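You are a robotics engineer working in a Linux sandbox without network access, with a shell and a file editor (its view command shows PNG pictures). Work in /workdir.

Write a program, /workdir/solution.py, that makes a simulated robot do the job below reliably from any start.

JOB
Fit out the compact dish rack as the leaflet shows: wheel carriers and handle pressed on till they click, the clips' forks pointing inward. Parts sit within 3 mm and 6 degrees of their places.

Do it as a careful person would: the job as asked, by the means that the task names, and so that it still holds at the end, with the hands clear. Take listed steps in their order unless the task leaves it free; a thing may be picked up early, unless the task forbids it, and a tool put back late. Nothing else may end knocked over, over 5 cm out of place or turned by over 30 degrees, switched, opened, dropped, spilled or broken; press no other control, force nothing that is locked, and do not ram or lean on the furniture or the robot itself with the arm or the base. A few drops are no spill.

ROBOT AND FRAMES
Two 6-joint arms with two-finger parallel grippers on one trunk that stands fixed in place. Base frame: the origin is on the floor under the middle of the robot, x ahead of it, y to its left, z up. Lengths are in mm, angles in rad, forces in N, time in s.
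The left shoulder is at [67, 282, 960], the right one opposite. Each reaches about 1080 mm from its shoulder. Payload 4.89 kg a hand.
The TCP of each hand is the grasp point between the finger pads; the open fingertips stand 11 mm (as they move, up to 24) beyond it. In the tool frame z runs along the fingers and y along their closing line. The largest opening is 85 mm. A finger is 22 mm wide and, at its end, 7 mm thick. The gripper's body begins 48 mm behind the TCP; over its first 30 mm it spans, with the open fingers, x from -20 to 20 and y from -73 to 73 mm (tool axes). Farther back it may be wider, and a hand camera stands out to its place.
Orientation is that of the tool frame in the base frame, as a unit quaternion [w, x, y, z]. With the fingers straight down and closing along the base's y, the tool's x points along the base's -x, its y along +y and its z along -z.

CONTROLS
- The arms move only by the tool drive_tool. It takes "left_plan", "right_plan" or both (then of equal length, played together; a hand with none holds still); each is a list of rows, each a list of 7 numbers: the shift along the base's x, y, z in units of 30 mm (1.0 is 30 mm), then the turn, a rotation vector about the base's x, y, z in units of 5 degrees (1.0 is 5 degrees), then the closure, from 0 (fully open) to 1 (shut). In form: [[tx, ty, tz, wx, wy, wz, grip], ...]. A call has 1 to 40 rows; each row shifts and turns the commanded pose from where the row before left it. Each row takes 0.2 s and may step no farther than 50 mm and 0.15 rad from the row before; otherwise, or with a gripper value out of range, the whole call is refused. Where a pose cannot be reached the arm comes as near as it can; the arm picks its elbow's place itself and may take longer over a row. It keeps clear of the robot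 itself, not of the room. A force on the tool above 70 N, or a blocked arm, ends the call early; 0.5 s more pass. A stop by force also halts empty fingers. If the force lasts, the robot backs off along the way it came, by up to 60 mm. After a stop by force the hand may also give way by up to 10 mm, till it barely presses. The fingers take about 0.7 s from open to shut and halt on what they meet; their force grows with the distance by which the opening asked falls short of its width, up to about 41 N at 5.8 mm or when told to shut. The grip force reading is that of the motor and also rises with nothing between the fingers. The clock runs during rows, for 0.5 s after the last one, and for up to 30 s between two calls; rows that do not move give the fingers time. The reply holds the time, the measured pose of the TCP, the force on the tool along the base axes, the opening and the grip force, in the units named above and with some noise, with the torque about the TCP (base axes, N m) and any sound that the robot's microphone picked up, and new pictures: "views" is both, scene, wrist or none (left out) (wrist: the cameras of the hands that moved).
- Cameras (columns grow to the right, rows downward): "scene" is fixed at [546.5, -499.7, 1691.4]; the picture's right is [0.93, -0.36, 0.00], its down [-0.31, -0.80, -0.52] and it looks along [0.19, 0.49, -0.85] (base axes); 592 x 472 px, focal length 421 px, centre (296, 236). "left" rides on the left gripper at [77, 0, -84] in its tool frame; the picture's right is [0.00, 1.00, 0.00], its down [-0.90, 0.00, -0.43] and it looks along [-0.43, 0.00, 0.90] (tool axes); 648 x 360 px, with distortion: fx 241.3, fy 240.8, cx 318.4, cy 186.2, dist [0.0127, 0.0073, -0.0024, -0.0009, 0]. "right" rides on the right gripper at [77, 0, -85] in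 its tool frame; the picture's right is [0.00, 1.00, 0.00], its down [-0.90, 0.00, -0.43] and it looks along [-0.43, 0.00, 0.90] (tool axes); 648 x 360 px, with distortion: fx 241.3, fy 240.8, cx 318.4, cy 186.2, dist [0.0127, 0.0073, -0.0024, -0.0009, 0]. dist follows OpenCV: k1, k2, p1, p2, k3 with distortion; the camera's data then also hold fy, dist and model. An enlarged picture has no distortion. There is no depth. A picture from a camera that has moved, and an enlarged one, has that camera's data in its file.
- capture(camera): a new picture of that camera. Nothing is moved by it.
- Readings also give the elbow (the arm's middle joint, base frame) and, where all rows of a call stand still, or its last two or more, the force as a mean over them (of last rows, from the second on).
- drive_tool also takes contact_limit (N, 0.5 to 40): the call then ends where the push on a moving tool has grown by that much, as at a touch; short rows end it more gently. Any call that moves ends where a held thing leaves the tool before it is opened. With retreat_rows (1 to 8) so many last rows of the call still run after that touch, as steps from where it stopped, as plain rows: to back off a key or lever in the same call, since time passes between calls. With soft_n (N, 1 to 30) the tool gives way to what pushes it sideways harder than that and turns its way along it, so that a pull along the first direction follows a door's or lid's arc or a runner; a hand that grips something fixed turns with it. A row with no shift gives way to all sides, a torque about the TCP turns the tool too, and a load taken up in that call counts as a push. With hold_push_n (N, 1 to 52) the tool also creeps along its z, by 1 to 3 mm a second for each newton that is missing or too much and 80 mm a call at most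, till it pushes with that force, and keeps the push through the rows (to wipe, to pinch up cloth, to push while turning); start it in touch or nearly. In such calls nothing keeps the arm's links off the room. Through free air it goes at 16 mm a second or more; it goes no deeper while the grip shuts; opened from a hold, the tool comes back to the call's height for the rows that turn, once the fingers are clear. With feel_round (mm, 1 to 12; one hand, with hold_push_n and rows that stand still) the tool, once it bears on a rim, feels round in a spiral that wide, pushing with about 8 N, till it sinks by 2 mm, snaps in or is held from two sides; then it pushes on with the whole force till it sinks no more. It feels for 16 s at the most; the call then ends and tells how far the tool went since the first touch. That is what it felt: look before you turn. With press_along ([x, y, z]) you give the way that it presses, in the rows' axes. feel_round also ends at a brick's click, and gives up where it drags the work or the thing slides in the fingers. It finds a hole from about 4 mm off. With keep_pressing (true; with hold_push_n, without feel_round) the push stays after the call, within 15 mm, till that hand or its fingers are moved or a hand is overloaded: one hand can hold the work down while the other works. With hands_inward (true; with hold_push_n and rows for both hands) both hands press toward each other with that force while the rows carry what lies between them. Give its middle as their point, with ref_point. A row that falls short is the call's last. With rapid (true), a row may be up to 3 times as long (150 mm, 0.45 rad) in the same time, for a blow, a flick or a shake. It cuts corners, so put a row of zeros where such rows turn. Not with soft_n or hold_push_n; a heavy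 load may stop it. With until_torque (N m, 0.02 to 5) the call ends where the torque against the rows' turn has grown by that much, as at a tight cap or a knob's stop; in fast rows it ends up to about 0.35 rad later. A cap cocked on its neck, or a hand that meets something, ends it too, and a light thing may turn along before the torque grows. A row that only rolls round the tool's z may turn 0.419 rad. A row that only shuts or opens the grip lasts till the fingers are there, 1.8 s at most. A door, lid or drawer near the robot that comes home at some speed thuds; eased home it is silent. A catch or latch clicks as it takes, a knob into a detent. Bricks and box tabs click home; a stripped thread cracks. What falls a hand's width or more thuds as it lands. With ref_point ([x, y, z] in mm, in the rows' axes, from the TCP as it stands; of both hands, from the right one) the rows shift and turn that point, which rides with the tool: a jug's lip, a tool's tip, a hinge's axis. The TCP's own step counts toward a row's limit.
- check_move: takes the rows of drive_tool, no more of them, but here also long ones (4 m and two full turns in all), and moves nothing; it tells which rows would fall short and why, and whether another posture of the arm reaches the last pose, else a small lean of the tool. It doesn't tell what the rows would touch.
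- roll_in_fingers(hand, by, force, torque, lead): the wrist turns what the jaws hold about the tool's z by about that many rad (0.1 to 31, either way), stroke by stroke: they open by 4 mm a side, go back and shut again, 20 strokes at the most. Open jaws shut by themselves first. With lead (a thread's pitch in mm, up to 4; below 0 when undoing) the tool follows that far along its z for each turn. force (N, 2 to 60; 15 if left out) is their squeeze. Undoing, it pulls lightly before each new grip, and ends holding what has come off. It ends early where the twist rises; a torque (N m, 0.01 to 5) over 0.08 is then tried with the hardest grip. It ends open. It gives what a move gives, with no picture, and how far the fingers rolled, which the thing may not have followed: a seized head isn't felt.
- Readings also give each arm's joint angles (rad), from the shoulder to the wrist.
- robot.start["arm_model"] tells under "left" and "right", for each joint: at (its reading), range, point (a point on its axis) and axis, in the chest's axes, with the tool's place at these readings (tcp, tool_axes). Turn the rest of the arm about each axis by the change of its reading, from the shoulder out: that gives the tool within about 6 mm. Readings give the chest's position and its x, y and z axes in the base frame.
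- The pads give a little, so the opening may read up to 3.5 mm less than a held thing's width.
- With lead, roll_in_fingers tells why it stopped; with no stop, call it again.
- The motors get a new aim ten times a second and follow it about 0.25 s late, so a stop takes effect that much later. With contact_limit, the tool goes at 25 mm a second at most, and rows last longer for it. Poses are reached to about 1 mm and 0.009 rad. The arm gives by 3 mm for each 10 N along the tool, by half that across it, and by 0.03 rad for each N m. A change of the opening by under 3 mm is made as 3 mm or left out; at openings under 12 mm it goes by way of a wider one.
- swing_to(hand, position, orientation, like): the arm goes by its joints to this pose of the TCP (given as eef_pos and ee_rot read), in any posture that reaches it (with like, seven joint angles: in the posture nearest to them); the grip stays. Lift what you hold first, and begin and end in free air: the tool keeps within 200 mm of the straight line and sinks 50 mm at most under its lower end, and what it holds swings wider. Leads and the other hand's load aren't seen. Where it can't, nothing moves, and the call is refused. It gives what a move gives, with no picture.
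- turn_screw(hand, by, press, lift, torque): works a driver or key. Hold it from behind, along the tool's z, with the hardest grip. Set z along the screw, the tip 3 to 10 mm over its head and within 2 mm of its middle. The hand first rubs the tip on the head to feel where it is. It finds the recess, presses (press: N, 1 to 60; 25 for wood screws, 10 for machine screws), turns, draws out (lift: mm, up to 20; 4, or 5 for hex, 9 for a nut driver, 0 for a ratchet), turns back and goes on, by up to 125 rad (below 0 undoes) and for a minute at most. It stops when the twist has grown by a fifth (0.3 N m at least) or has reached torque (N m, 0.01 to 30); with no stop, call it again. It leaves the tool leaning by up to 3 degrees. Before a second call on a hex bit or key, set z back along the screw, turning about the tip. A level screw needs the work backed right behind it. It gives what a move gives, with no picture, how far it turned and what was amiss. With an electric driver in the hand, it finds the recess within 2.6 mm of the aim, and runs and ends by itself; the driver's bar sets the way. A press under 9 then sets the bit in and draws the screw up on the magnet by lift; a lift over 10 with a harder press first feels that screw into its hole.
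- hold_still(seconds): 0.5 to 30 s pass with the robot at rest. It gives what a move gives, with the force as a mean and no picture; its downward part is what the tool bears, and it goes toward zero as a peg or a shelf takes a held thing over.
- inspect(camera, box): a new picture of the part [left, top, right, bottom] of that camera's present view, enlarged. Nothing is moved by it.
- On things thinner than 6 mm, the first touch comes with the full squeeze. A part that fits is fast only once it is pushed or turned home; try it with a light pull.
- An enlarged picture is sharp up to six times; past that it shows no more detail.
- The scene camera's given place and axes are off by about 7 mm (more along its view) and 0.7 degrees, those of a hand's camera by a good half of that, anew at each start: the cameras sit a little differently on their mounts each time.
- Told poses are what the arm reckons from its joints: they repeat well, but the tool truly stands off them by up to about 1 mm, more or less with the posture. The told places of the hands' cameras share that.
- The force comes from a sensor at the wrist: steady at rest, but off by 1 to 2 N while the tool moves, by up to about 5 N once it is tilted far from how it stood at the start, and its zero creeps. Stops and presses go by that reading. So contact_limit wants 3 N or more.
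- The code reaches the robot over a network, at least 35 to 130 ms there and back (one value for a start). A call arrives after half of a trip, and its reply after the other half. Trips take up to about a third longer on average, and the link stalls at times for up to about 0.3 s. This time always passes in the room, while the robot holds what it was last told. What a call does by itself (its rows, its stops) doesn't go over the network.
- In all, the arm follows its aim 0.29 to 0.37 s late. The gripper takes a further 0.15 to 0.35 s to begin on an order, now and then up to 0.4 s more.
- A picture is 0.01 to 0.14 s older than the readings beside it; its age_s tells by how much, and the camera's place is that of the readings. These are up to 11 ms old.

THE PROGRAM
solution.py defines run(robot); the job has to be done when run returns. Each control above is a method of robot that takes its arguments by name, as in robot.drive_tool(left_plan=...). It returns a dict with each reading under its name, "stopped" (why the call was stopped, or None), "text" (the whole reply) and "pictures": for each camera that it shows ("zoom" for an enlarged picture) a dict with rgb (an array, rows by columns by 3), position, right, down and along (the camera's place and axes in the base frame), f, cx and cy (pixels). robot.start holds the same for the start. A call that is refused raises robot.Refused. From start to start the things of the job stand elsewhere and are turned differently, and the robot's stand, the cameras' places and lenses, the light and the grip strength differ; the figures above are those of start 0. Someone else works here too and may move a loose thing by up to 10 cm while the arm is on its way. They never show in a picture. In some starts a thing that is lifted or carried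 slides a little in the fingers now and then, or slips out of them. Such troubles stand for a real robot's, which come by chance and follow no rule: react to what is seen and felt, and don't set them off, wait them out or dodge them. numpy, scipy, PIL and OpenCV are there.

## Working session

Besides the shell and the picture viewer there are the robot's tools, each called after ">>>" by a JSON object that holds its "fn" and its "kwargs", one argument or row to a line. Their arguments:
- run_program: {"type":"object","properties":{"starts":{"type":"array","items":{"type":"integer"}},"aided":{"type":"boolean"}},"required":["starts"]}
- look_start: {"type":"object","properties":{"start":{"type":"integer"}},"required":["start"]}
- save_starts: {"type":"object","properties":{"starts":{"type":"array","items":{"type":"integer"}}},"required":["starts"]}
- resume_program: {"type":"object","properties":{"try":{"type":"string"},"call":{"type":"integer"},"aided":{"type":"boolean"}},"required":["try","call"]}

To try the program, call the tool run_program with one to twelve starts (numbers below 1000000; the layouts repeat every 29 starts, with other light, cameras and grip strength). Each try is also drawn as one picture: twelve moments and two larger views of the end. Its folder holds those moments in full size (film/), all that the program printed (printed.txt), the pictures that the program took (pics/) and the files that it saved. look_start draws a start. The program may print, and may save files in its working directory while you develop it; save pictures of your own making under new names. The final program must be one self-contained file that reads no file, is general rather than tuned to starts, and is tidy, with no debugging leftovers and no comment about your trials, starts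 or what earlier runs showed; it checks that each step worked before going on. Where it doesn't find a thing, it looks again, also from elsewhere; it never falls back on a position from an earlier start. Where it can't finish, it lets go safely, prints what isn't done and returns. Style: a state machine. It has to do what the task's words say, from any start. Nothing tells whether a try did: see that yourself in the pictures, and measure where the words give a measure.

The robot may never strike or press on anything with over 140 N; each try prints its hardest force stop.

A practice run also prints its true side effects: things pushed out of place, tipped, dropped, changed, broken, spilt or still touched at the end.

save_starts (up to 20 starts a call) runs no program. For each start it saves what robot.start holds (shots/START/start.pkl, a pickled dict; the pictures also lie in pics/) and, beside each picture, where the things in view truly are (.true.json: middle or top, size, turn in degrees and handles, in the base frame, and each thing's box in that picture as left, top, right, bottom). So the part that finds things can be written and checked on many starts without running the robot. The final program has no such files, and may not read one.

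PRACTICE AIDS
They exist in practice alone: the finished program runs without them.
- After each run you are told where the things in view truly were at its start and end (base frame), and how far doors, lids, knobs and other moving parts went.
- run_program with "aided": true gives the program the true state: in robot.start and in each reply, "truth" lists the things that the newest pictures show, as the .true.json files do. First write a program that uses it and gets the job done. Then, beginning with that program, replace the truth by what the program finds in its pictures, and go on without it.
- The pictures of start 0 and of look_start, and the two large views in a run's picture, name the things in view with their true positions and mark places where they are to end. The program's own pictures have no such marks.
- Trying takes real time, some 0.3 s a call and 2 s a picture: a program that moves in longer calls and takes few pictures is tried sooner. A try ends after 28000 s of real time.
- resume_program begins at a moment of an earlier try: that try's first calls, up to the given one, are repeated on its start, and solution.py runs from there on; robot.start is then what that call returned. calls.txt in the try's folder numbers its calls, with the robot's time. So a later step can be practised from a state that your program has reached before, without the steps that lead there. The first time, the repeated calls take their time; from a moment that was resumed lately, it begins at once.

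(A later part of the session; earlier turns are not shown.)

```bash
cd /workdir && cat src/c_u_kinds.py src/c_shapes.py
```

```text
# ---------------------------------------------------------------- kinds of parts and ways to grasp them

HALF_TURN, QUARTER_TURN = frame(turn(Z, 180)), turn(Z, 90)
UPRIGHT, ON_SIDE, UPSIDE_DOWN = np.eye(3), turn(Y, 90), turn(Y, 180)
STEEPEST_GRASP = 62.0

# Two opposite faces: their middle, the axis and width between them, how far the fingertips
# may go past the middle, and how much wider the fingers open on each side. A toll makes a
# site a second choice; side is where the camera should be to see the part well.
Site = namedtuple("Site", "middle axis width depth play toll side", defaults=(0, (0, 0, 0)))
# The tool's pose in the part's frame. fits tells for each rest pose whether the grasp suits it.
Grasp = namedtuple("Grasp", "tool width opening cost fits")


class Kind:
    """A kind of part.

    seats: its places, in the frame of the rack or of the host that it goes into.
    engage: how far it slides onto its seat; touch: the force that tells that it is held up on the way.
    lean: how far the hand may lean while it puts the part on.
    """

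    def __init__(self, name, solids, rests, sites, spare_sites, seats, engage, touch, lean, host=None, clicks=False, symmetric=True):
        self.name, self.solids, self.sites, self.seats, self.host = name, solids, sites, seats, host
        self.spare_sites, self.engage, self.touch, self.lean, self.clicks = spare_sites, engage, touch, lean, clicks
        self.corners = corners_of(solids)
        self.twins = [np.eye(4), HALF_TURN] if symmetric else [np.eye(4)]
        self.looks = [frame(R, -(self.corners @ R.T)[:, 2].min() * Z) for R in rests]
        self.rests = self.looks + [r @ twin for twin in self.twins[1:] for r in self.looks if abs(r[2, 2]) < 0.9]
        self.points = self.shell(0, 160)

    def shell(self, distance, count):
        """So many points that lie this far outside the part."""
        low, high = self.corners.min(axis=0) - distance, self.corners.max(axis=0) + distance
        axes = [np.linspace(a, b, int((b - a) / 2.5) + 2) for a, b in zip(low, high)]
        grid = np.stack(np.meshgrid(*axes), axis=-1).reshape(-1, 3)
        return spread_out(grid[np.abs(depth_inside(self.solids, grid) + distance) < 1.3], count)

    def rest_of(self, pose):
        return int(np.argmax([rest[2, :3] @ pose[2, :3] for rest in self.rests]))

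    def offset(self, pose, other):
        """The farthest that any point of the part lies apart between two poses."""
        return np.linalg.norm(apply(pose, self.points) - apply(other, self.points), axis=1).max()

    def steady_rests(self):
        """The rest poses, by number, that have a wide enough foot."""
        placed = [apply(rest, self.corners) for rest in self.rests]
        return [(index, self.rests[index]) for index, p in enumerate(placed) if np.ptp(p[p[:, 2] < 0.8, :2], axis=0).min() > 10]

    def settled(self, pose, height):
        """The nearest pose in which the part rests level at this height."""
        rest = self.rests[self.rest_of(pose)]
        R = pose[:3, :3] @ rest[:3, :3].T
        yaw = np.degrees(np.arctan2(R[1, 0] - R[0, 1], R[0, 0] + R[1, 1]))
        return frame(turn(Z, yaw), np.r_[pose[:2, 3], height]) @ rest

    def pad_areas(self, tools, width):
        """The areas on which the two pads bear at this width, for each tool pose."""
        pad = np.mgrid[-10:11:2.0, width / 2 - 0.9:width / 2:1, -36:0:2.0].reshape(3, -1).T + (fingertip(width) + 1) * Z
        return 4 * np.column_stack([(depth_inside(self.solids, apply_each(tools, pad * (1, s, 1))) > 0).sum(axis=1) for s in BOTH])

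    def opposite_faces(self):
        """Each pair of flat outer faces: the axis and width between them, and points midway all over them."""
        body, faces = Body(self.solids, np.eye(4)), []
        for axis in (X, Y, Z):
            spans = [[0.0] if k else np.arange(c.min() + 0.5, c.max(), 2.0) for k, c in zip(axis, self.corners.T)]
            grid = np.stack(np.meshgrid(*spans), axis=-1).reshape(-1, 3)
            low, high = (s * (300 - first_hit(body, grid + 300 * s * axis, -s * axis)[0].clip(0, 999)) for s in BOTH)
            widths = (high - low).round()
            for width, count in zip(*np.unique(widths, return_counts=True)):
                if 2 < width < 77 and count > 25:
                    faces.append((axis, width, spread_out((grid + np.outer(low + high, axis) / 2)[widths == width], 45)))
        return faces

    def grasps(self):
        return self.grasps_on(self.sites, 15, range(len(self.rests)), 2.0)

    @functools.lru_cache(maxsize=None)
    def spare_grasps(self, rest):
        """Many more grasps for one rest pose, to get a part out of a tight place."""
        return self.grasps_on(self.sites + self.spare_sites, 5, [rest], 1.0)

    def grasps_on(self, sites, step, rests, clearance):
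        """For every site and direction, the firmest grasp for each set of these rest poses that it suits."""
        best = {}
        for (number, site), angle in itertools.product(enumerate(sites), range(0, 360, step)):
            along = turn(site.axis, angle) @ np.cross(site.axis, Y if site.axis[0] else X)
            R = np.column_stack([np.cross(site.axis, along), site.axis, along])
            possible = tuple(bool(index in rests and abs(rest[2, :3] @ site.axis) < 0.05
                                  and -rest[2, :3] @ along > np.cos(np.radians(STEEPEST_GRASP)))
                             for index, rest in enumerate(self.rests))
            for sunk, aside in itertools.product(np.arange(site.depth, -3, -1.5), (0, -2, 2, -5, 5)) if any(possible) else ():
                tool = frame(R, site.middle + (sunk - fingertip(site.width)) * along + aside * R[:, 0])
                grasp = self.grasp_at(site, tool, possible, clearance)
                if grasp:
                    key = number, angle, grasp.fits
                    best[key] = min(best.get(key, grasp), grasp, key=lambda g: g.cost)
                    if grasp.fits == possible:
                        break
        return [grasp._replace(tool=tool, cost=grasp.cost + sites[number].toll + 4 * (tool[:3, 0] @ sites[number].side < 0))
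                for (number, _, _), grasp in best.items() for tool in (grasp.tool, grasp.tool @ HALF_TURN)]

    def grasp_at(self, site, tool, possible, clearance):
        """The grasp with this tool pose, if it is firm and can come down onto the part in some rest pose."""
        opening = site.width + 2 * site.play
        hand = apply(tool, hand_points(site.width, opening))
        possible = [ok and apply(rest, hand)[:, 2].min() > clearance for ok, rest in zip(possible, self.rests)]
        area = any(possible) and self.pad_areas(tool[None], site.width).min()
        near = hand[np.all(np.abs(hand - site.middle) < 105, axis=1)]
        fits = tuple(bool(ok and area >= 20 and np.isinf(
            first_hit(Body(self.solids, np.eye(4)), near - 1.2 * rest[2, :3], rest[2, :3])[0]).all())
            for ok, rest in zip(possible, self.rests))
        return Grasp(tool, site.width, opening, 150 / area, fits) if any(fits) else None


CARRIER = Kind("wheel carrier", carrier_shape(), [UPRIGHT, ON_SIDE, UPSIDE_DOWN],
               [Site((0, 0, 39), Y, 36, 7.5, 5), Site((0, 0, 34), X, 19.8, 6, 5), Site((0, 0, 31), Z, 30, 7.5, 5)],
               [Site((0, 34.7 * s, 16), turn(X, a) @ Z, 32, 7.5, 4) for s in BOTH for a in range(-45, 46, 15)]
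               + [Site((0, 32 * s, 19), X, 19.6, 7.5, 4) for s in BOTH],
               [frame(QUARTER_TURN, (64 * s, 180 * t, 15.7)) for t in BOTH for s in BOTH], 16, 14, 16, clicks=True)
TINE_ROW = Kind("tine row", tine_shape(), [UPRIGHT, turn(Y, 96.8)],
                [Site((0, 0, 50), X, 12, 10.5, 5), Site((0, 0, 58), Y, 32, 4, 2.4, toll=3)],
                [Site((0, 0, 34), Z, 60, 4.5, 5)] + [Site((0, 85 * s, 7), X, 24, 6, 5) for s in BOTH],
                [frame(QUARTER_TURN, (0, y, 27.8)) for y in PEG_ROWS], 12, 5, 31)
BASKET = Kind("basket", basket_shape(), [UPRIGHT, ON_SIDE, UPSIDE_DOWN, turn(X, 90)],
              [Site((27.5 * s, 23 * t, 62), X, 3, 12, 6, side=t * Y) for s in BOTH for t in BOTH]
              + [Site((0, 93.5 * t, 62), Y, 3, 12, 5, toll=4) for t in BOTH]
              + [Site((0, 78 * t, z), X, 58, 4.5, 5, toll=6) for t in BOTH for z in (17, 58)]
              + [Site((12 * s, 78 * t, 37.5), Z, 75, 4.5, 4.5, toll=6) for s in BOTH for t in BOTH],
              [Site((27.5 * s, 70 * t, 62), X, 3, 12, 5) for s in BOTH for t in BOTH],
              [frame(QUARTER_TURN, (0, -109.4, 27.8))], 12.2, 6, 31)
DIVIDER = Kind("divider", divider_shape(), [UPRIGHT, turn(Y, 88.8)],
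               [Site((0, 0, 83), X, 6, 7.5, 6), Site((0, 0, 83), Y, 32, 7.5, 5)], [],
               [frame(QUARTER_TURN, (0, y, 4.5)) for y in GROOVES], 71, 5, 46, host=BASKET)
CLIP = Kind("clip", clip_shape(), [UPRIGHT, ON_SIDE, turn(Y, -90), UPSIDE_DOWN, turn(X, 90)],
            [Site((0, 0, 10), X, 20, 7.5, 5), Site((0, 0, 11), Y, 20, 4.5, 5)],
            [Site((0, y, 3), X, 20, 3, 5) for y in (22, 36)] + [Site((0, 0, 9), Z, 18, 7.5, 5)],
            [frame(QUARTER_TURN, (118, y, 103.7)) for y in POSTS], 16, 8, 31, symmetric=False)
HANDLE = Kind("handle", handle_shape(), [UPRIGHT, ON_SIDE, UPSIDE_DOWN, turn(X, 90)],
              [Site((0, 0, 15), X, 18, 9, 5), Site((0, 0, 14), Z, 28, 7.5, 5)],
              [Site((0, 38 * s, 14), axis, width, 7.5, 4) for s in BOTH for axis, width in ((X, 18), (Z, 28))],
              [frame(None, (-118, 0, 101.7))], 16, 12, 31, clicks=True)
LEAFLET_ORDER = (CARRIER, TINE_ROW, BASKET, DIVIDER, CLIP, HANDLE)


# ---------------------------------------------------------------- shapes
# Every shape stands on its origin with z up, as it does in the finished rack.

BOTH = (-1, 1)
PEG_ROWS = (-38.8, 1.2, 41.2, 81.2, 121.2)
POSTS = (21.1, 101.1)
GROOVES = (-47.2, 0.0, 47.2)


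def rack_shape():
    solids = [box(about(130.5), about(163.8), (0, 19.7), "wood")]
    for s in BOTH:
        for z in (22, 64.9, 97.7):
            solids += [rod((118 * s, -141, z), (118 * s, 141, z), 2, "wire"),
                       rod((-105, 154.2 * s, z), (105, 154.2 * s, z), 2, "wire")]
        solids += [rod((118 * s, y, 32), (118 * s, y, 97), 2, "wire") for y in range(-140, 141, 40)]
        solids += [rod((x, 154.2 * s, 32), (x, 154.2 * s, 97), 2, "wire") for x in (-85, -30, 30, 85)]
        solids += [rod((30 * s, -144, 22), (30 * s, 144, 22), 2, "wire"),
                   box((76.4 * s, 102.5 * s), (-145, 139), (24, 27.8), "dark"),
                   box((96 * s, 101 * s), (-139, -80), (27.8, 40), "dark", traced=False),
                   box((76.4 * s, 96 * s), (-144.3, -139.3), (27.8, 40), "dark", traced=False),
                   box((76.4 * s, 96 * s), (-79.5, -74.5), (27.8, 40), "dark", traced=False),
                   box((120.5 * s, 130.5 * s), about(105), (19.7, 26), "wood", traced=False),
                   box(about(12), (156.5 * s, 163.8 * s), (19.7, 26), "wood", traced=False)]
        for t in BOTH:
            solids += [box(about(12, 64 * s), (152.4 * t, 188 * t), (31.6, 31.7), "steel"),
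                       box(about(11.2, 64 * s), (153 * t, 187.2 * t), (22, 31), "table", traced=False),
                       box(about(7, 64 * s), about(2, 180 * t), (31.7, 47.7), "steel", traced=False)]
    solids += [rod((-108, y, 22.5), (108, y, 22.5), 2, "wire") for y in range(-140, 141, 40)]
    for y in POSTS:
        solids += [box(about(9.8, 118), about(9.8, y), (93.7, 103.7), "dark", 0.8),
                   box(about(3.5, 118), about(3.5, y), (103.7, 119.7), "dark", 0.8)]
    return solids + [box(about(6.7, -118), about(44), (101.6, 101.7), "steel"),
                     box(about(6.2, -118), about(43.5), (94, 101), "table", traced=False),
                     box(about(2, -118), about(24.7), (101.7, 117.7), "steel", traced=False)]


def carrier_shape():
    solids = [box(about(9.8), about(18), (16, 34.5), "grey"), box(about(9.9), about(18), (34, 46), "grey", 1.5)]
    angles = np.radians(np.arange(0, 360, 15))
    for s in BOTH:
        solids.append(Solid([(x, 34.7 * s + 16 * np.cos(a), 16 + 16 * np.sin(a))
                             for x in about(6.5) for a in angles], "white"))
        solids += [box((7.3 * t, 9.8 * t), (17.5 * s, 39.6 * s), (13.2, 23.8), "grey") for t in BOTH]
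    return solids


def tine_shape():
    solids = [box(about(6), about(16), (4, 64), "blue", 1.5), rod((0, -77, 8.2), (0, 77, 8.2), 2.5, "wire")]
    for s in BOTH:
        solids.append(box(about(12), about(8, 85 * s), (0, 14), "blue", 0.5))
        solids += [rod((0, y * s, 10), (0, y * s, 60.5), 1.8, "wire") for y in (34.4, 51.6, 68.8)]
    return solids


def basket_shape():
    solids = [box(about(28), about(94), (0, 3), "dark", traced=False)]
    for s in BOTH:
        solids += [box((26 * s, 29 * s), about(95), (74.9, 75), "grey"),
                   box(about(29), (92 * s, 95 * s), (74.9, 75), "grey"),
                   box((26 * s, 29 * s), about(95), (0, 74.9), "dark"),
                   box(about(29), (92 * s, 95 * s), (0, 74.9), "dark")]
        solids += [box((22 * s, 26 * s), about(5, y), (3, 73), "dark", traced=False) for y in GROOVES]
    return solids


def divider_shape():
    return [box(about(1.5), about(25.5), (0, 72), "pale"), box(about(3), about(16), (72, 92), "white", 1)]


def clip_shape():
    prong = ((4.2, 26), (9.9, 26), (3.4, 42), (9.9, 46), (7.7, 49.7), (8.3, 49.7))
    return ([box(about(10), about(10), (0, 18), "white", 0.5), box(about(10), (10, 26), (0, 5), "white", 0.5),
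             box(about(3.8), about(3.8), (18, 18.05), "hole"), box(about(4.3), about(4.3), (-0.05, 0), "hole")]
            + [Solid([(x * s, y, z) for x, y in prong for z in (0, 5)], "white") for s in BOTH])


def handle_shape():
    return ([box(about(9), about(55), (0, 28), "blue", 0.5), box(about(2.5), about(25), (-0.05, 0), "slot", traced=False)]
            + [box((9 * s, 9.2 * s), about(46.3), (6, 21.1), "steel") for s in BOTH])


def holder_shape():
    return [box(about(60), about(34), (0, 26), "wood")]


def fingertip(width):
    """How far the fingertips stand beyond the TCP at this opening."""
    return np.sqrt(57.15 ** 2 - (width / 2 - 5) ** 2) - 32.3


def finger_shape(width):
    """Both fingers in the tool frame. Each pad has a light strip on the side that faces the camera."""
    tip, solids = fingertip(width), []
    profile = [(s * x, tip - z) for s in BOTH for x, z in ((11, 37), (11, 3.5), (10, 1), (7.5, 0))]
    for s in BOTH:
        def across(near, far):
            return s * (width / 2 - 0.4 + near), s * (width / 2 - 0.4 + far)

        solids += [Solid([(x, y, z) for x, z in profile for y in across(0, 7)], "black"),
                   box((11, 11.05), across(0, 7), (tip - 37, tip - 2.5), "grey"),
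                   box(about(8), across(6, 14), (tip - 40, tip - 5), "black", traced=False),
                   box(about(8), across(-1.5, 18), (tip - 60, tip - 38), "black", traced=False),
                   box(about(15), across(3, 38), (-70, tip - 43), "black", traced=False)]
    return solids


RACK, HOLDER = rack_shape(), holder_shape()
BOARD = RACK[:1]

# Only its slot and a seam tell the handle from one that is turned over. Each: middle, half length, half width.
HANDLE_MARKS = ([((0, 0, 0), 20 * Y, 7 * X)] + [((0, 55 * t, 18), 6 * X, 4.5 * Z) for t in BOTH]
                + [((9 * s, 51 * t, 18), 2 * Y, 4.5 * Z) for s in BOTH for t in BOTH])
TURNED_OVER = frame(turn(Y, 180), (0, 0, 28))
HOLDER_SLOTS = [frame(None, (x, 0, 5)) for x in (-40, 0, 40)]


def skin(front, back, pitch):
    """Points on the faces of a piece that tapers between two rectangles, each (x span, y span, z)."""
    (front_low, front_high), (back_low, back_high) = [np.array([x, y, (z, z)], float).T for x, y, z in (front, back)]
    sizes = np.maximum(np.abs(front_high - front_low), np.abs(back_high - back_low)) + abs(back[2] - front[2]) * Z
    shares = np.stack(np.meshgrid(*[np.linspace(0, 1, int(np.ceil(n / pitch)) + 1) for n in sizes]), axis=-1).reshape(-1, 3)
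    shares = shares[(shares[:, :2] % 1 == 0).any(axis=1) | (shares[:, 2] == 0)]
    depth = shares[:, 2:]
    return (front_low + shares * (front_high - front_low)) * (1 - depth) + (back_low + shares * (back_high - back_low)) * depth


@functools.lru_cache(maxsize=None)
def hand_points(width, opening):
    """Points on the hand, in the tool frame, that cover its fingers from this opening down to this width."""
    tip, inner, outer = fingertip(width), width / 2 + 0.8, opening / 2
    pad, backing = (inner, outer + 7), (outer + 7, outer + 13.5)
    finger = np.concatenate([
        skin((about(8), pad, tip), (about(11), pad, tip - 3.2), 4),
        skin((about(11), pad, tip - 7), (about(11), pad, tip - 38), 6),
        skin((about(7.5), backing, tip - 6), (about(8), backing, tip - 38), 8),
        skin((about(15), (inner, outer + 20), tip - 39), (about(16), (inner, outer + 36), tip - 47), 8),
        skin((about(16), (inner, outer + 37), tip - 54), (about(22), (0, 79), -62), 12)])
    return np.concatenate([
        finger, finger * (1, -1, 1),
        skin((about(22), about(79), -70), (about(24), about(79), -100), 15),
        skin((about(38), about(40), -85), (about(42), about(42), -230), 22),
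        skin(((-60, -35), about(30), -84), ((-60, -35), about(30), -128), 15),
        skin(((62, 97), about(18), -83), ((40, 106), about(18), -124), 15)])
```

```bash
cd /workdir && cat src/i_job.py
```

```text
# ---------------------------------------------------------------- the job

# Where the hands look from: ahead, outward, height, yaw outward and tilt forward.
OUTLOOKS = ((680, 370, 1090, 0, 0), (930, 420, 1090, -90, 15), (880, 100, 1075, 0, 12),
            (690, 60, 1060, 0, 0), (770, 60, 1040, 80, 0))
OUTLOOK_CHANGES = ((0, 0, 0, 0, 0), (-40, 50, 10, -25, 5), (-15, -30, 0, 25, 5))
WIDE_BOX, FINGER_BOX = (81, 0, 567, 270), (130, 144, 518, 360)
# Where a part is let down in turn: along the pads and across them.
PROBES = ((0, 0), (1.7, 0), (-1.7, 0), (0, 1.3), (0, -1.3), (3.4, 0), (-3.4, 0))
HARDEST_PRESS, HOLDER_DEPTH = 52.0, 21.0
MOST_TRIES, MOST_SETBACKS, MOST_RESCUES, MOST_MISHAPS, MOST_MOVES = 4, 3, 10, 16, 80


class Job:
    """Each state is a method that returns the next state. A Mishap leads to recover.

    move is the pick and place under way; held is the pose of its part in the tool frame while the hand has it.
    """

    def __init__(self, robot):
        self.robot, self.scene = robot, Scene()
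        self.arms = [Arm(robot, side) for side in ("left", "right")]
        self.move = self.held = self.seen_goal = None
        self.surveys = self.vain_surveys = self.mishaps = self.moves = self.rescues = self.tries = self.setbacks = 0
        self.idle, self.checked, self.unsure = 0.0, False, False

    def run(self):
        state = self.survey
        while state:
            log("==", state.__name__)  #DEV
            try:
                state = state()
            except (Mishap, self.robot.Refused) as mishap:
                print("Trouble:", mishap)
                trouble(self, mishap)  #DEV
                self.mishaps += 1
                if state == self.finish:
                    break
                state = self.recover if self.mishaps < MOST_MISHAPS + 6 else self.finish
        self.report()

    # ---- moving about

    def travel(self, arm, goal):
        """Takes the hand to the goal with what it holds, after the other hand has made way."""
        for other in self.arms:
            if other is not arm and gap(other.pose, other.parked)[0] > 20:
                self.drive(other, other.parked)
        self.drive(arm, goal)

    def drive(self, arm, goal):
        holding = self.held is not None and arm is self.move.arm
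        width = round(arm.width)
        points = hand_points(width, width)
        if holding:
            points = np.concatenate([points, apply(self.held, self.move.part.kind.points)])
        arm.aim = arm.pose
        wary = {"contact_limit": 10} if holding and self.scene.still_lost() else {}
        stopped = arm.follow(route(arm, Obstacles(self.scene, self.move.part if holding else None), goal, points), **wary)
        if holding and not self.grips():
            self.move.part.pose = arm.pose @ self.held
            raise Mishap("the %s slipped out" % self.move.part.kind.name)
        if stopped or gap(arm.pose, goal)[0] > 5 or gap(arm.pose, goal)[1] > 4:
            raise Mishap("the %s hand didn't get where it should" % arm.side)

    def hover_over(self, tool):
        """A pose above the move's tool pose, and the widest opening that has room there."""
        arm, obstacles = self.move.arm, Obstacles(self.scene, self.move.part)
        for opening, rise in itertools.product((FULL_OPENING, 60.0), (HOVER, HOVER + 25, HOVER + 50)):
            if np.isfinite(hand_costs(arm, obstacles, shifted(tool, (rise - 12) * Z)[None], hand_points(opening, opening), 12)):
                return shifted(tool, rise * Z), opening
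        return shifted(tool, HOVER * Z), self.move.grasp.opening

    def lift(self, height=HOVER, **options):
        arm = self.move.arm
        arm.aim = arm.pose
        rises = [shifted(arm.pose, share * height * Z) for share in (1, 0.75, 0.5, 0.25)]
        if arm.follow([rises[np.argmax(arm.joints_for(rises)[0][:, 2] > 0.1)]], step=20, **options):
            raise Mishap("the %s hand was stopped as it rose" % arm.side)

    def grips(self):
        width = self.move.grasp.width
        return max(width - 5, 0.4 * width) < self.move.arm.width < width + 4

    def lower(self, tool, engage, inside, touch):
        """Lets the held part down onto a seat, probing around it more widely with each try.

        Returns whether the part got in, which is when the hand comes nearer to the tool pose than inside.
        """
        arm, height = self.move.arm, engage + 4
        for offset in (1 + self.tries / 2) * np.array(PROBES) @ unit(tool[:3, :2].T * (1, 1, 0)):
            arm.settle(shifted(tool, offset + height * Z))
            arm.follow([shifted(tool, offset - 2 * Z)], contact_limit=touch)
            log_arm(arm, "probe" if offset.any() else "in", tool)  #DEV
            if arm.height_over(tool) < inside or not self.grips():
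                return self.grips()
            height = max(height, arm.height_over(tool) + 3)
            arm.follow([shifted(arm.aim, (height - arm.height_over(tool)) * Z)])
        return False

    def press(self, tool):
        """Pushes the part on in small steps, firmly if it has to click, and eases off again. Returns whether it is home."""
        arm, kind = self.move.arm, self.move.part.kind
        for _ in range(16):
            home = "snap" in arm.heard if kind.clicks else arm.height_over(tool) < 0.5
            if home or arm.force[2] - self.idle > (HARDEST_PRESS if kind.clicks else 8) or arm.height_over(tool) < -6:
                break
            if arm.follow([shifted(arm.aim, -2.5 * Z)], rest=2):
                break
            log_arm(arm, "pressed", tool)  #DEV
        if arm.force[2] - self.idle > 4:
            arm.follow([arm.pose], step=4)
            log_arm(arm, "eased", tool)  #DEV
        return "snap" in arm.heard if kind.clicks else arm.height_over(tool) < 8

    # ---- looking

    def sweep(self, arm):
        """Pictures of the table from one hand, and at first one of its fingers."""
        views, outward = [], -arm.inward
        arm.set_opening(FULL_OPENING)
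        for x, y, z, yaw, tilt in np.add(OUTLOOKS, OUTLOOK_CHANGES[self.surveys % len(OUTLOOK_CHANGES)]):
            self.travel(arm, arm.drawn_back(frame(turn(Y, -tilt) @ turn(Z, yaw * outward) @ DOWN, (x, 20 + y * outward, z))))
            views.append(arm.snap(WIDE_BOX))
            if len(views) == 1 and self.scene.rack is None:
                arm.finger_view = arm.snap(FINGER_BOX)
        return views

    def calibrate(self, sweeps):
        """Finds the rack, and by it and the fingers how each camera sits on its hand."""
        for arm, views in sweeps.items():
            calibrate(views, arm.finger_view)
        rough = self.scene.find_rack(Survey(sum(sweeps.values(), []), self.scene.table))
        if rough is None:
            raise Mishap("the rack isn't to be seen")
        racks = []
        for arm, views in sweeps.items():
            rack = fit_pose(views, Body(RACK, rough), [], RACK_SPREAD, 8)[0]
            for _ in range(3):
                rack, fit = calibrate(views, arm.finger_view, rack)
            log("calibrated", arm.side, rack[:3, 3], fit.support, (inverse(arm.told_mount) @ views[0].mount)[:3, 3])  #DEV
            arm.mount = views[0].mount
            racks.append(rack)
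        rack = np.mean(racks, axis=0)
        self.scene.rack = frame(turn(Z, np.degrees(np.arctan2(rack[1, 0], rack[0, 0]))), rack[:3, 3])
        self.scene.table = rack[2, 3]

    def look_at(self, pose):
        """A picture of the move's part at this pose, and the other things around there."""
        part = self.move.part
        return self.move.arm.look_at(apply(pose, part.kind.corners), 25), self.scene.bodies(part, near=pose[:3, 3])

    def measure_hold(self):
        """Finds how the part sits in the fingers."""
        kind, tool = self.move.part.kind, self.move.arm.pose
        view, scenery = self.look_at(tool @ self.held)
        pose, fit = fit_held(view, kind, tool @ self.held, scenery)
        show(view, Body(kind.solids, tool @ self.held), pose, fit, scenery)  #DEV
        if fit.support > 0.4:
            self.held = inverse(tool) @ pose
        if self.move.seat is not None and (fit.support < 0.3 or gap(inverse(self.held), self.move.grasp.tool)[0] > 20):
            raise Mishap("the %s has slid too far in the fingers" % kind.name)

    def measure_seat(self):
        """Finds where the move's goal is as this hand sees it. The basket has few cross edges, so all of it is looked at."""
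        _, part, arm, _, goal, _ = self.move
        kind, host = part.kind, self.scene.host_of(part.kind)
        if kind.host is None:
            view, rivals = arm.look_at(apply(goal, kind.corners), 45), 1
        else:
            view, rivals = arm.look_at(apply(host.pose, kind.host.corners), 15), 5
        scenery = [body for body in self.scene.bodies(part, near=goal[:3, 3]) if body.solids is not host.solids]
        scenery.append(Body(kind.solids, view.tool @ self.held))
        pose, fit = fit_pose([view], host, scenery, NEAR_SPREAD, 4, rivals)
        show(view, host, pose, fit, scenery)  #DEV
        if fit.support < 0.42:
            raise Mishap("the seat of the %s isn't where it should be" % kind.name)
        self.seen_goal = pose @ inverse(host.pose) @ goal

    # ---- states

    def survey(self):
        """Looks over the table with both hands, from other places each time until a part has been fitted."""
        try:
            sweeps = {arm: self.sweep(arm) for arm in self.arms}
        finally:
            self.surveys += 1
        if self.scene.rack is None:
            self.calibrate(sweeps)
        for views in sweeps.values():
            self.scene.align(views)
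        self.scene.take_stock(Survey(sum(sweeps.values(), []), self.scene.table))
        log_stock(self.scene)  #DEV
        self.checked, self.unsure = True, False
        return self.choose

    def choose(self):
        """Plans the next move for the leaflet's first unfinished step."""
        self.move = None
        kind = next((kind for kind in LEAFLET_ORDER if self.scene.empty_seats(kind)), None)
        if self.unsure or (kind is None and not self.checked):
            return self.survey
        if kind is None:
            return self.finish
        if self.mishaps >= MOST_MISHAPS or self.moves >= MOST_MOVES:
            return self.finish
        if self.scene.still_lost() and self.vain_surveys < len(OUTLOOK_CHANGES) - 1:
            self.vain_surveys += 1
            return self.survey
        self.move = next(filter(None, options(self.scene, self.arms, kind, self.rescues < MOST_RESCUES)), None)
        if self.move is None:
            self.vain_surveys += 1
            return self.survey if self.vain_surveys <= len(OUTLOOK_CHANGES) else self.finish
        self.moves, self.tries, self.setbacks, self.checked = self.moves + 1, 0, 0, False
        log_move(self.move)  #DEV
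        return self.approach

    def approach(self):
        """Measures the part from just above it."""
        _, part, arm, grasp, _, _ = self.move
        expected = part.pose
        hover, opening = self.hover_over(expected @ grasp.tool)
        arm.set_opening(opening)
        self.travel(arm, hover)
        view, scenery = self.look_at(expected)
        fit = self.scene.locate([view], part, scenery)
        show(view, Body(part.kind.solids, expected), part.pose, fit, scenery)  #DEV
        if fit.support < 0.45:
            raise Mishap("the %s isn't where it was seen" % part.kind.name)
        if max(gap(part.pose, expected)) > 4:
            return self.choose
        return self.grasp if grasp.width else self.drag

    def grasp(self):
        """Takes the part. Where the fingertips come close to the table, they find its top by touch."""
        _, part, arm, grasp, _, _ = self.move
        tool = part.pose @ grasp.tool
        clearance = apply(tool, hand_points(grasp.width, grasp.opening))[:, 2].min() - self.scene.table
        arm.set_opening(grasp.opening)
        arm.settle(shifted(tool, arm.height_over(tool) * Z))
        arm.follow([tool], contact_limit=6)
        log_arm(arm, "down", tool)  #DEV
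        if arm.height_over(tool) > 3.5:
            raise Mishap("the fingers met something above the " + part.kind.name)
        if clearance < 4 and not part.propped:
            arm.follow([shifted(tool, -(clearance + 5) * Z)], step=1.2, contact_limit=3)
            log_arm(arm, "table", tool)  #DEV
            arm.follow([shifted(arm.aim, (0.7 + fingertip(grasp.width) - fingertip(grasp.opening)) * Z)])
        arm.set_opening(0)
        log_arm(arm, "shut", tool)  #DEV
        if not self.grips():
            raise Mishap("the fingers missed the " + part.kind.name)
        self.held, part.seat = inverse(arm.pose) @ part.pose, None
        if not grasp.fits:
            self.rescues, self.unsure = self.rescues + 1, True
        if part in self.scene.strays():
            return self.extract
        self.lift()
        return self.carry

    def extract(self):
        """Lifts a part out of the rack, gently, since it may be hooked into the wires."""
        _, part, arm, _, _, _ = self.move
        arm.aim = arm.pose
        arm.follow([shifted(arm.pose, way_up(self.scene, self.move))], contact_limit=4)
        rise = apply(self.scene.rack, corners_of(RACK))[:, 2].max() - apply(part.pose, part.kind.corners)[:, 2].min()
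        try:
            self.lift(max(rise, HOVER), contact_limit=5)
        except Mishap:
            self.let_go()
            raise
        return self.carry

    def drag(self):
        """Slides a part under the shut fingertips to where it can be grasped."""
        _, part, arm, grasp, goal, _ = self.move
        tool = part.pose @ grasp.tool
        arm.set_opening(0)
        arm.settle(shifted(tool, arm.height_over(tool) * Z))
        arm.follow([shifted(tool, -4 * Z)], contact_limit=4)
        log_arm(arm, "touch", tool)  #DEV
        if abs(arm.height_over(tool)) > 3.5:
            raise Mishap("the fingertips didn't find the top of the " + part.kind.name)
        shift = (goal[:3, 3] - part.pose[:3, 3]) * (1, 1, 0)
        arm.follow([shifted(arm.aim, shift)], step=8, hold_push_n=5, press_along=[0, 0, -1])
        log_arm(arm, "dragged", shifted(tool, shift))  #DEV
        self.lift()
        self.move, self.surveys = None, 0
        return self.survey

    def carry(self):
        """Takes the part to just above its goal and checks how it sits in the fingers."""
        _, part, arm, _, goal, seat = self.move
        kind, before = part.kind, self.held
        height = kind.engage + GAP if seat is not None else HOLDER_DEPTH + GAP
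        self.travel(arm, shifted(goal, height * Z) @ inverse(self.held))
        self.measure_hold()
        if kind.offset(self.held, before) > 10 and self.tries < MOST_TRIES - 1:
            self.tries += 1
            return self.carry
        return self.set_down if seat is None else self.insert

    def set_down(self):
        """Puts the part on the table, or back into what it stood in."""
        _, part, arm, _, goal, _ = self.move
        tool = goal @ inverse(self.held)
        if part.propped and goal is part.pose:
            if not self.lower(tool, HOLDER_DEPTH, HOLDER_DEPTH / 2, 4):
                raise Mishap("the %s doesn't go back where it was" % part.kind.name)
            return self.release
        arm.settle(shifted(tool, arm.height_over(tool) * Z))
        arm.follow([shifted(tool, -6 * Z)], contact_limit=4)
        log_arm(arm, "set", tool)  #DEV
        if arm.height_over(tool) > 7:
            rows, columns = cells_of(apply(goal, part.kind.points))
            self.scene.strangers[:, rows, columns] = arm.height_over(tool)
            raise Mishap("something is in the way of setting down the " + part.kind.name)
        part.pose, part.propped = part.kind.settled(arm.pose @ self.held, self.scene.table), False
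        return self.release

    def insert(self):
        """Puts the part onto its seat and presses it home."""
        _, part, arm, _, goal, seat = self.move
        kind, self.idle = part.kind, arm.force[2]
        self.measure_seat()
        tool = self.seen_goal @ inverse(self.held)
        arm.heard.clear()
        if self.lower(tool, kind.engage, kind.engage - max(6, kind.engage / 5), kind.touch):
            part.pose, part.propped, part.seat = goal, False, seat
            return self.release if self.press(tool) else self.push
        self.tries += 1
        if self.tries >= MOST_TRIES:
            raise Mishap("the %s doesn't go onto its seat" % kind.name)
        return self.carry

    def push(self):
        """Pushes a part that sticks on its seat home with the shut fingertips. Pulling it off would lift the rack."""
        _, part, arm, grasp, _, _ = self.move
        self.held = None
        arm.set_opening(grasp.opening)
        self.lift()
        arm.set_opening(0)
        tool = fingertips_on(apply(self.seen_goal, part.kind.corners[:, 2].max() * Z), arm.pose[:3, :3])
        arm.settle(shifted(tool, arm.height_over(tool) * Z))
        arm.follow([tool], contact_limit=part.kind.touch)
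        log_arm(arm, "pushed", tool)  #DEV
        part.stuck = not self.press(tool)
        self.lift()
        return self.verify

    def release(self):
        _, _, arm, grasp, _, seat = self.move
        self.held = None
        arm.set_opening(grasp.opening)
        self.lift()
        return self.choose if seat is None else self.verify

    def verify(self):
        """Looks whether the part sits on its seat. In doubt, a survey decides."""
        _, part, arm, _, _, _ = self.move
        if np.isfinite(hand_costs(arm, Obstacles(self.scene), arm.pose[None], hand_points(FULL_OPENING, FULL_OPENING), 0)):
            arm.set_opening(FULL_OPENING)
        view, scenery = self.look_at(self.seen_goal)
        pose, fit = fit_pose([view], Body(part.kind.solids, self.seen_goal), scenery, FITTED_SPREAD, 8, 3)
        show(view, Body(part.kind.solids, self.seen_goal), pose, fit, scenery)  #DEV
        self.move, self.surveys, self.vain_surveys = None, 0, 0
        if fit.support < 0.62 or part.kind.offset(pose, self.seen_goal) > 1.5 * OFF_SEAT:
            raise Mishap("the %s doesn't seem to sit right" % part.kind.name)
        return self.choose

    def recover(self):
        """Sets down what the hand still holds; otherwise looks at everything anew. The pose that failed is shunned."""
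        if self.move is None:
            return self.survey
        _, part, arm, grasp, goal, _ = self.move
        self.setbacks, self.unsure = self.setbacks + 1, True
        if self.held is None:
            arm.snags.append(part.pose @ grasp.tool)
        elif self.grips() and grasp.fits and self.setbacks <= MOST_SETBACKS:
            arm.snags.append(goal @ grasp.tool)
            as_held = self.move._replace(grasp=grasp._replace(tool=inverse(self.held)))
            self.move, self.tries = way_out(self.scene, self.arms, as_held), 0
            self.lift(GAP)
            return self.carry
        self.let_go()
        try:
            self.lift()
        finally:
            self.move = None
        return self.survey

    def let_go(self):
        """Opens the hand, after lowering what it holds until that rests on something."""
        _, part, arm, grasp, _, _ = self.move
        if self.held is not None and self.grips():
            drop = apply(arm.pose @ self.held, part.kind.corners)[:, 2].min() - self.scene.table
            arm.aim = arm.pose
            arm.follow([shifted(arm.pose, -(drop + 3) * Z)], contact_limit=4)
            part.pose, part.propped = arm.pose @ self.held, True
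        self.held = None
        arm.set_opening(max(grasp.opening, arm.opening))

    def finish(self):
        if self.move is not None:
            self.let_go()
        for arm in self.arms:
            self.drive(arm, arm.parked)

    def report(self):
        undone = ["%d x %s" % (len(self.scene.empty_seats(kind)), kind.name) for kind in LEAFLET_ORDER if self.scene.empty_seats(kind)]
        undone += ["a %s that isn't pressed home" % part.kind.name for part in self.scene.parts if part.stuck]
        print("Not done: " + ", ".join(undone) if undone else "The rack is fitted out.")


def run(robot):
    Job(robot).run()
```

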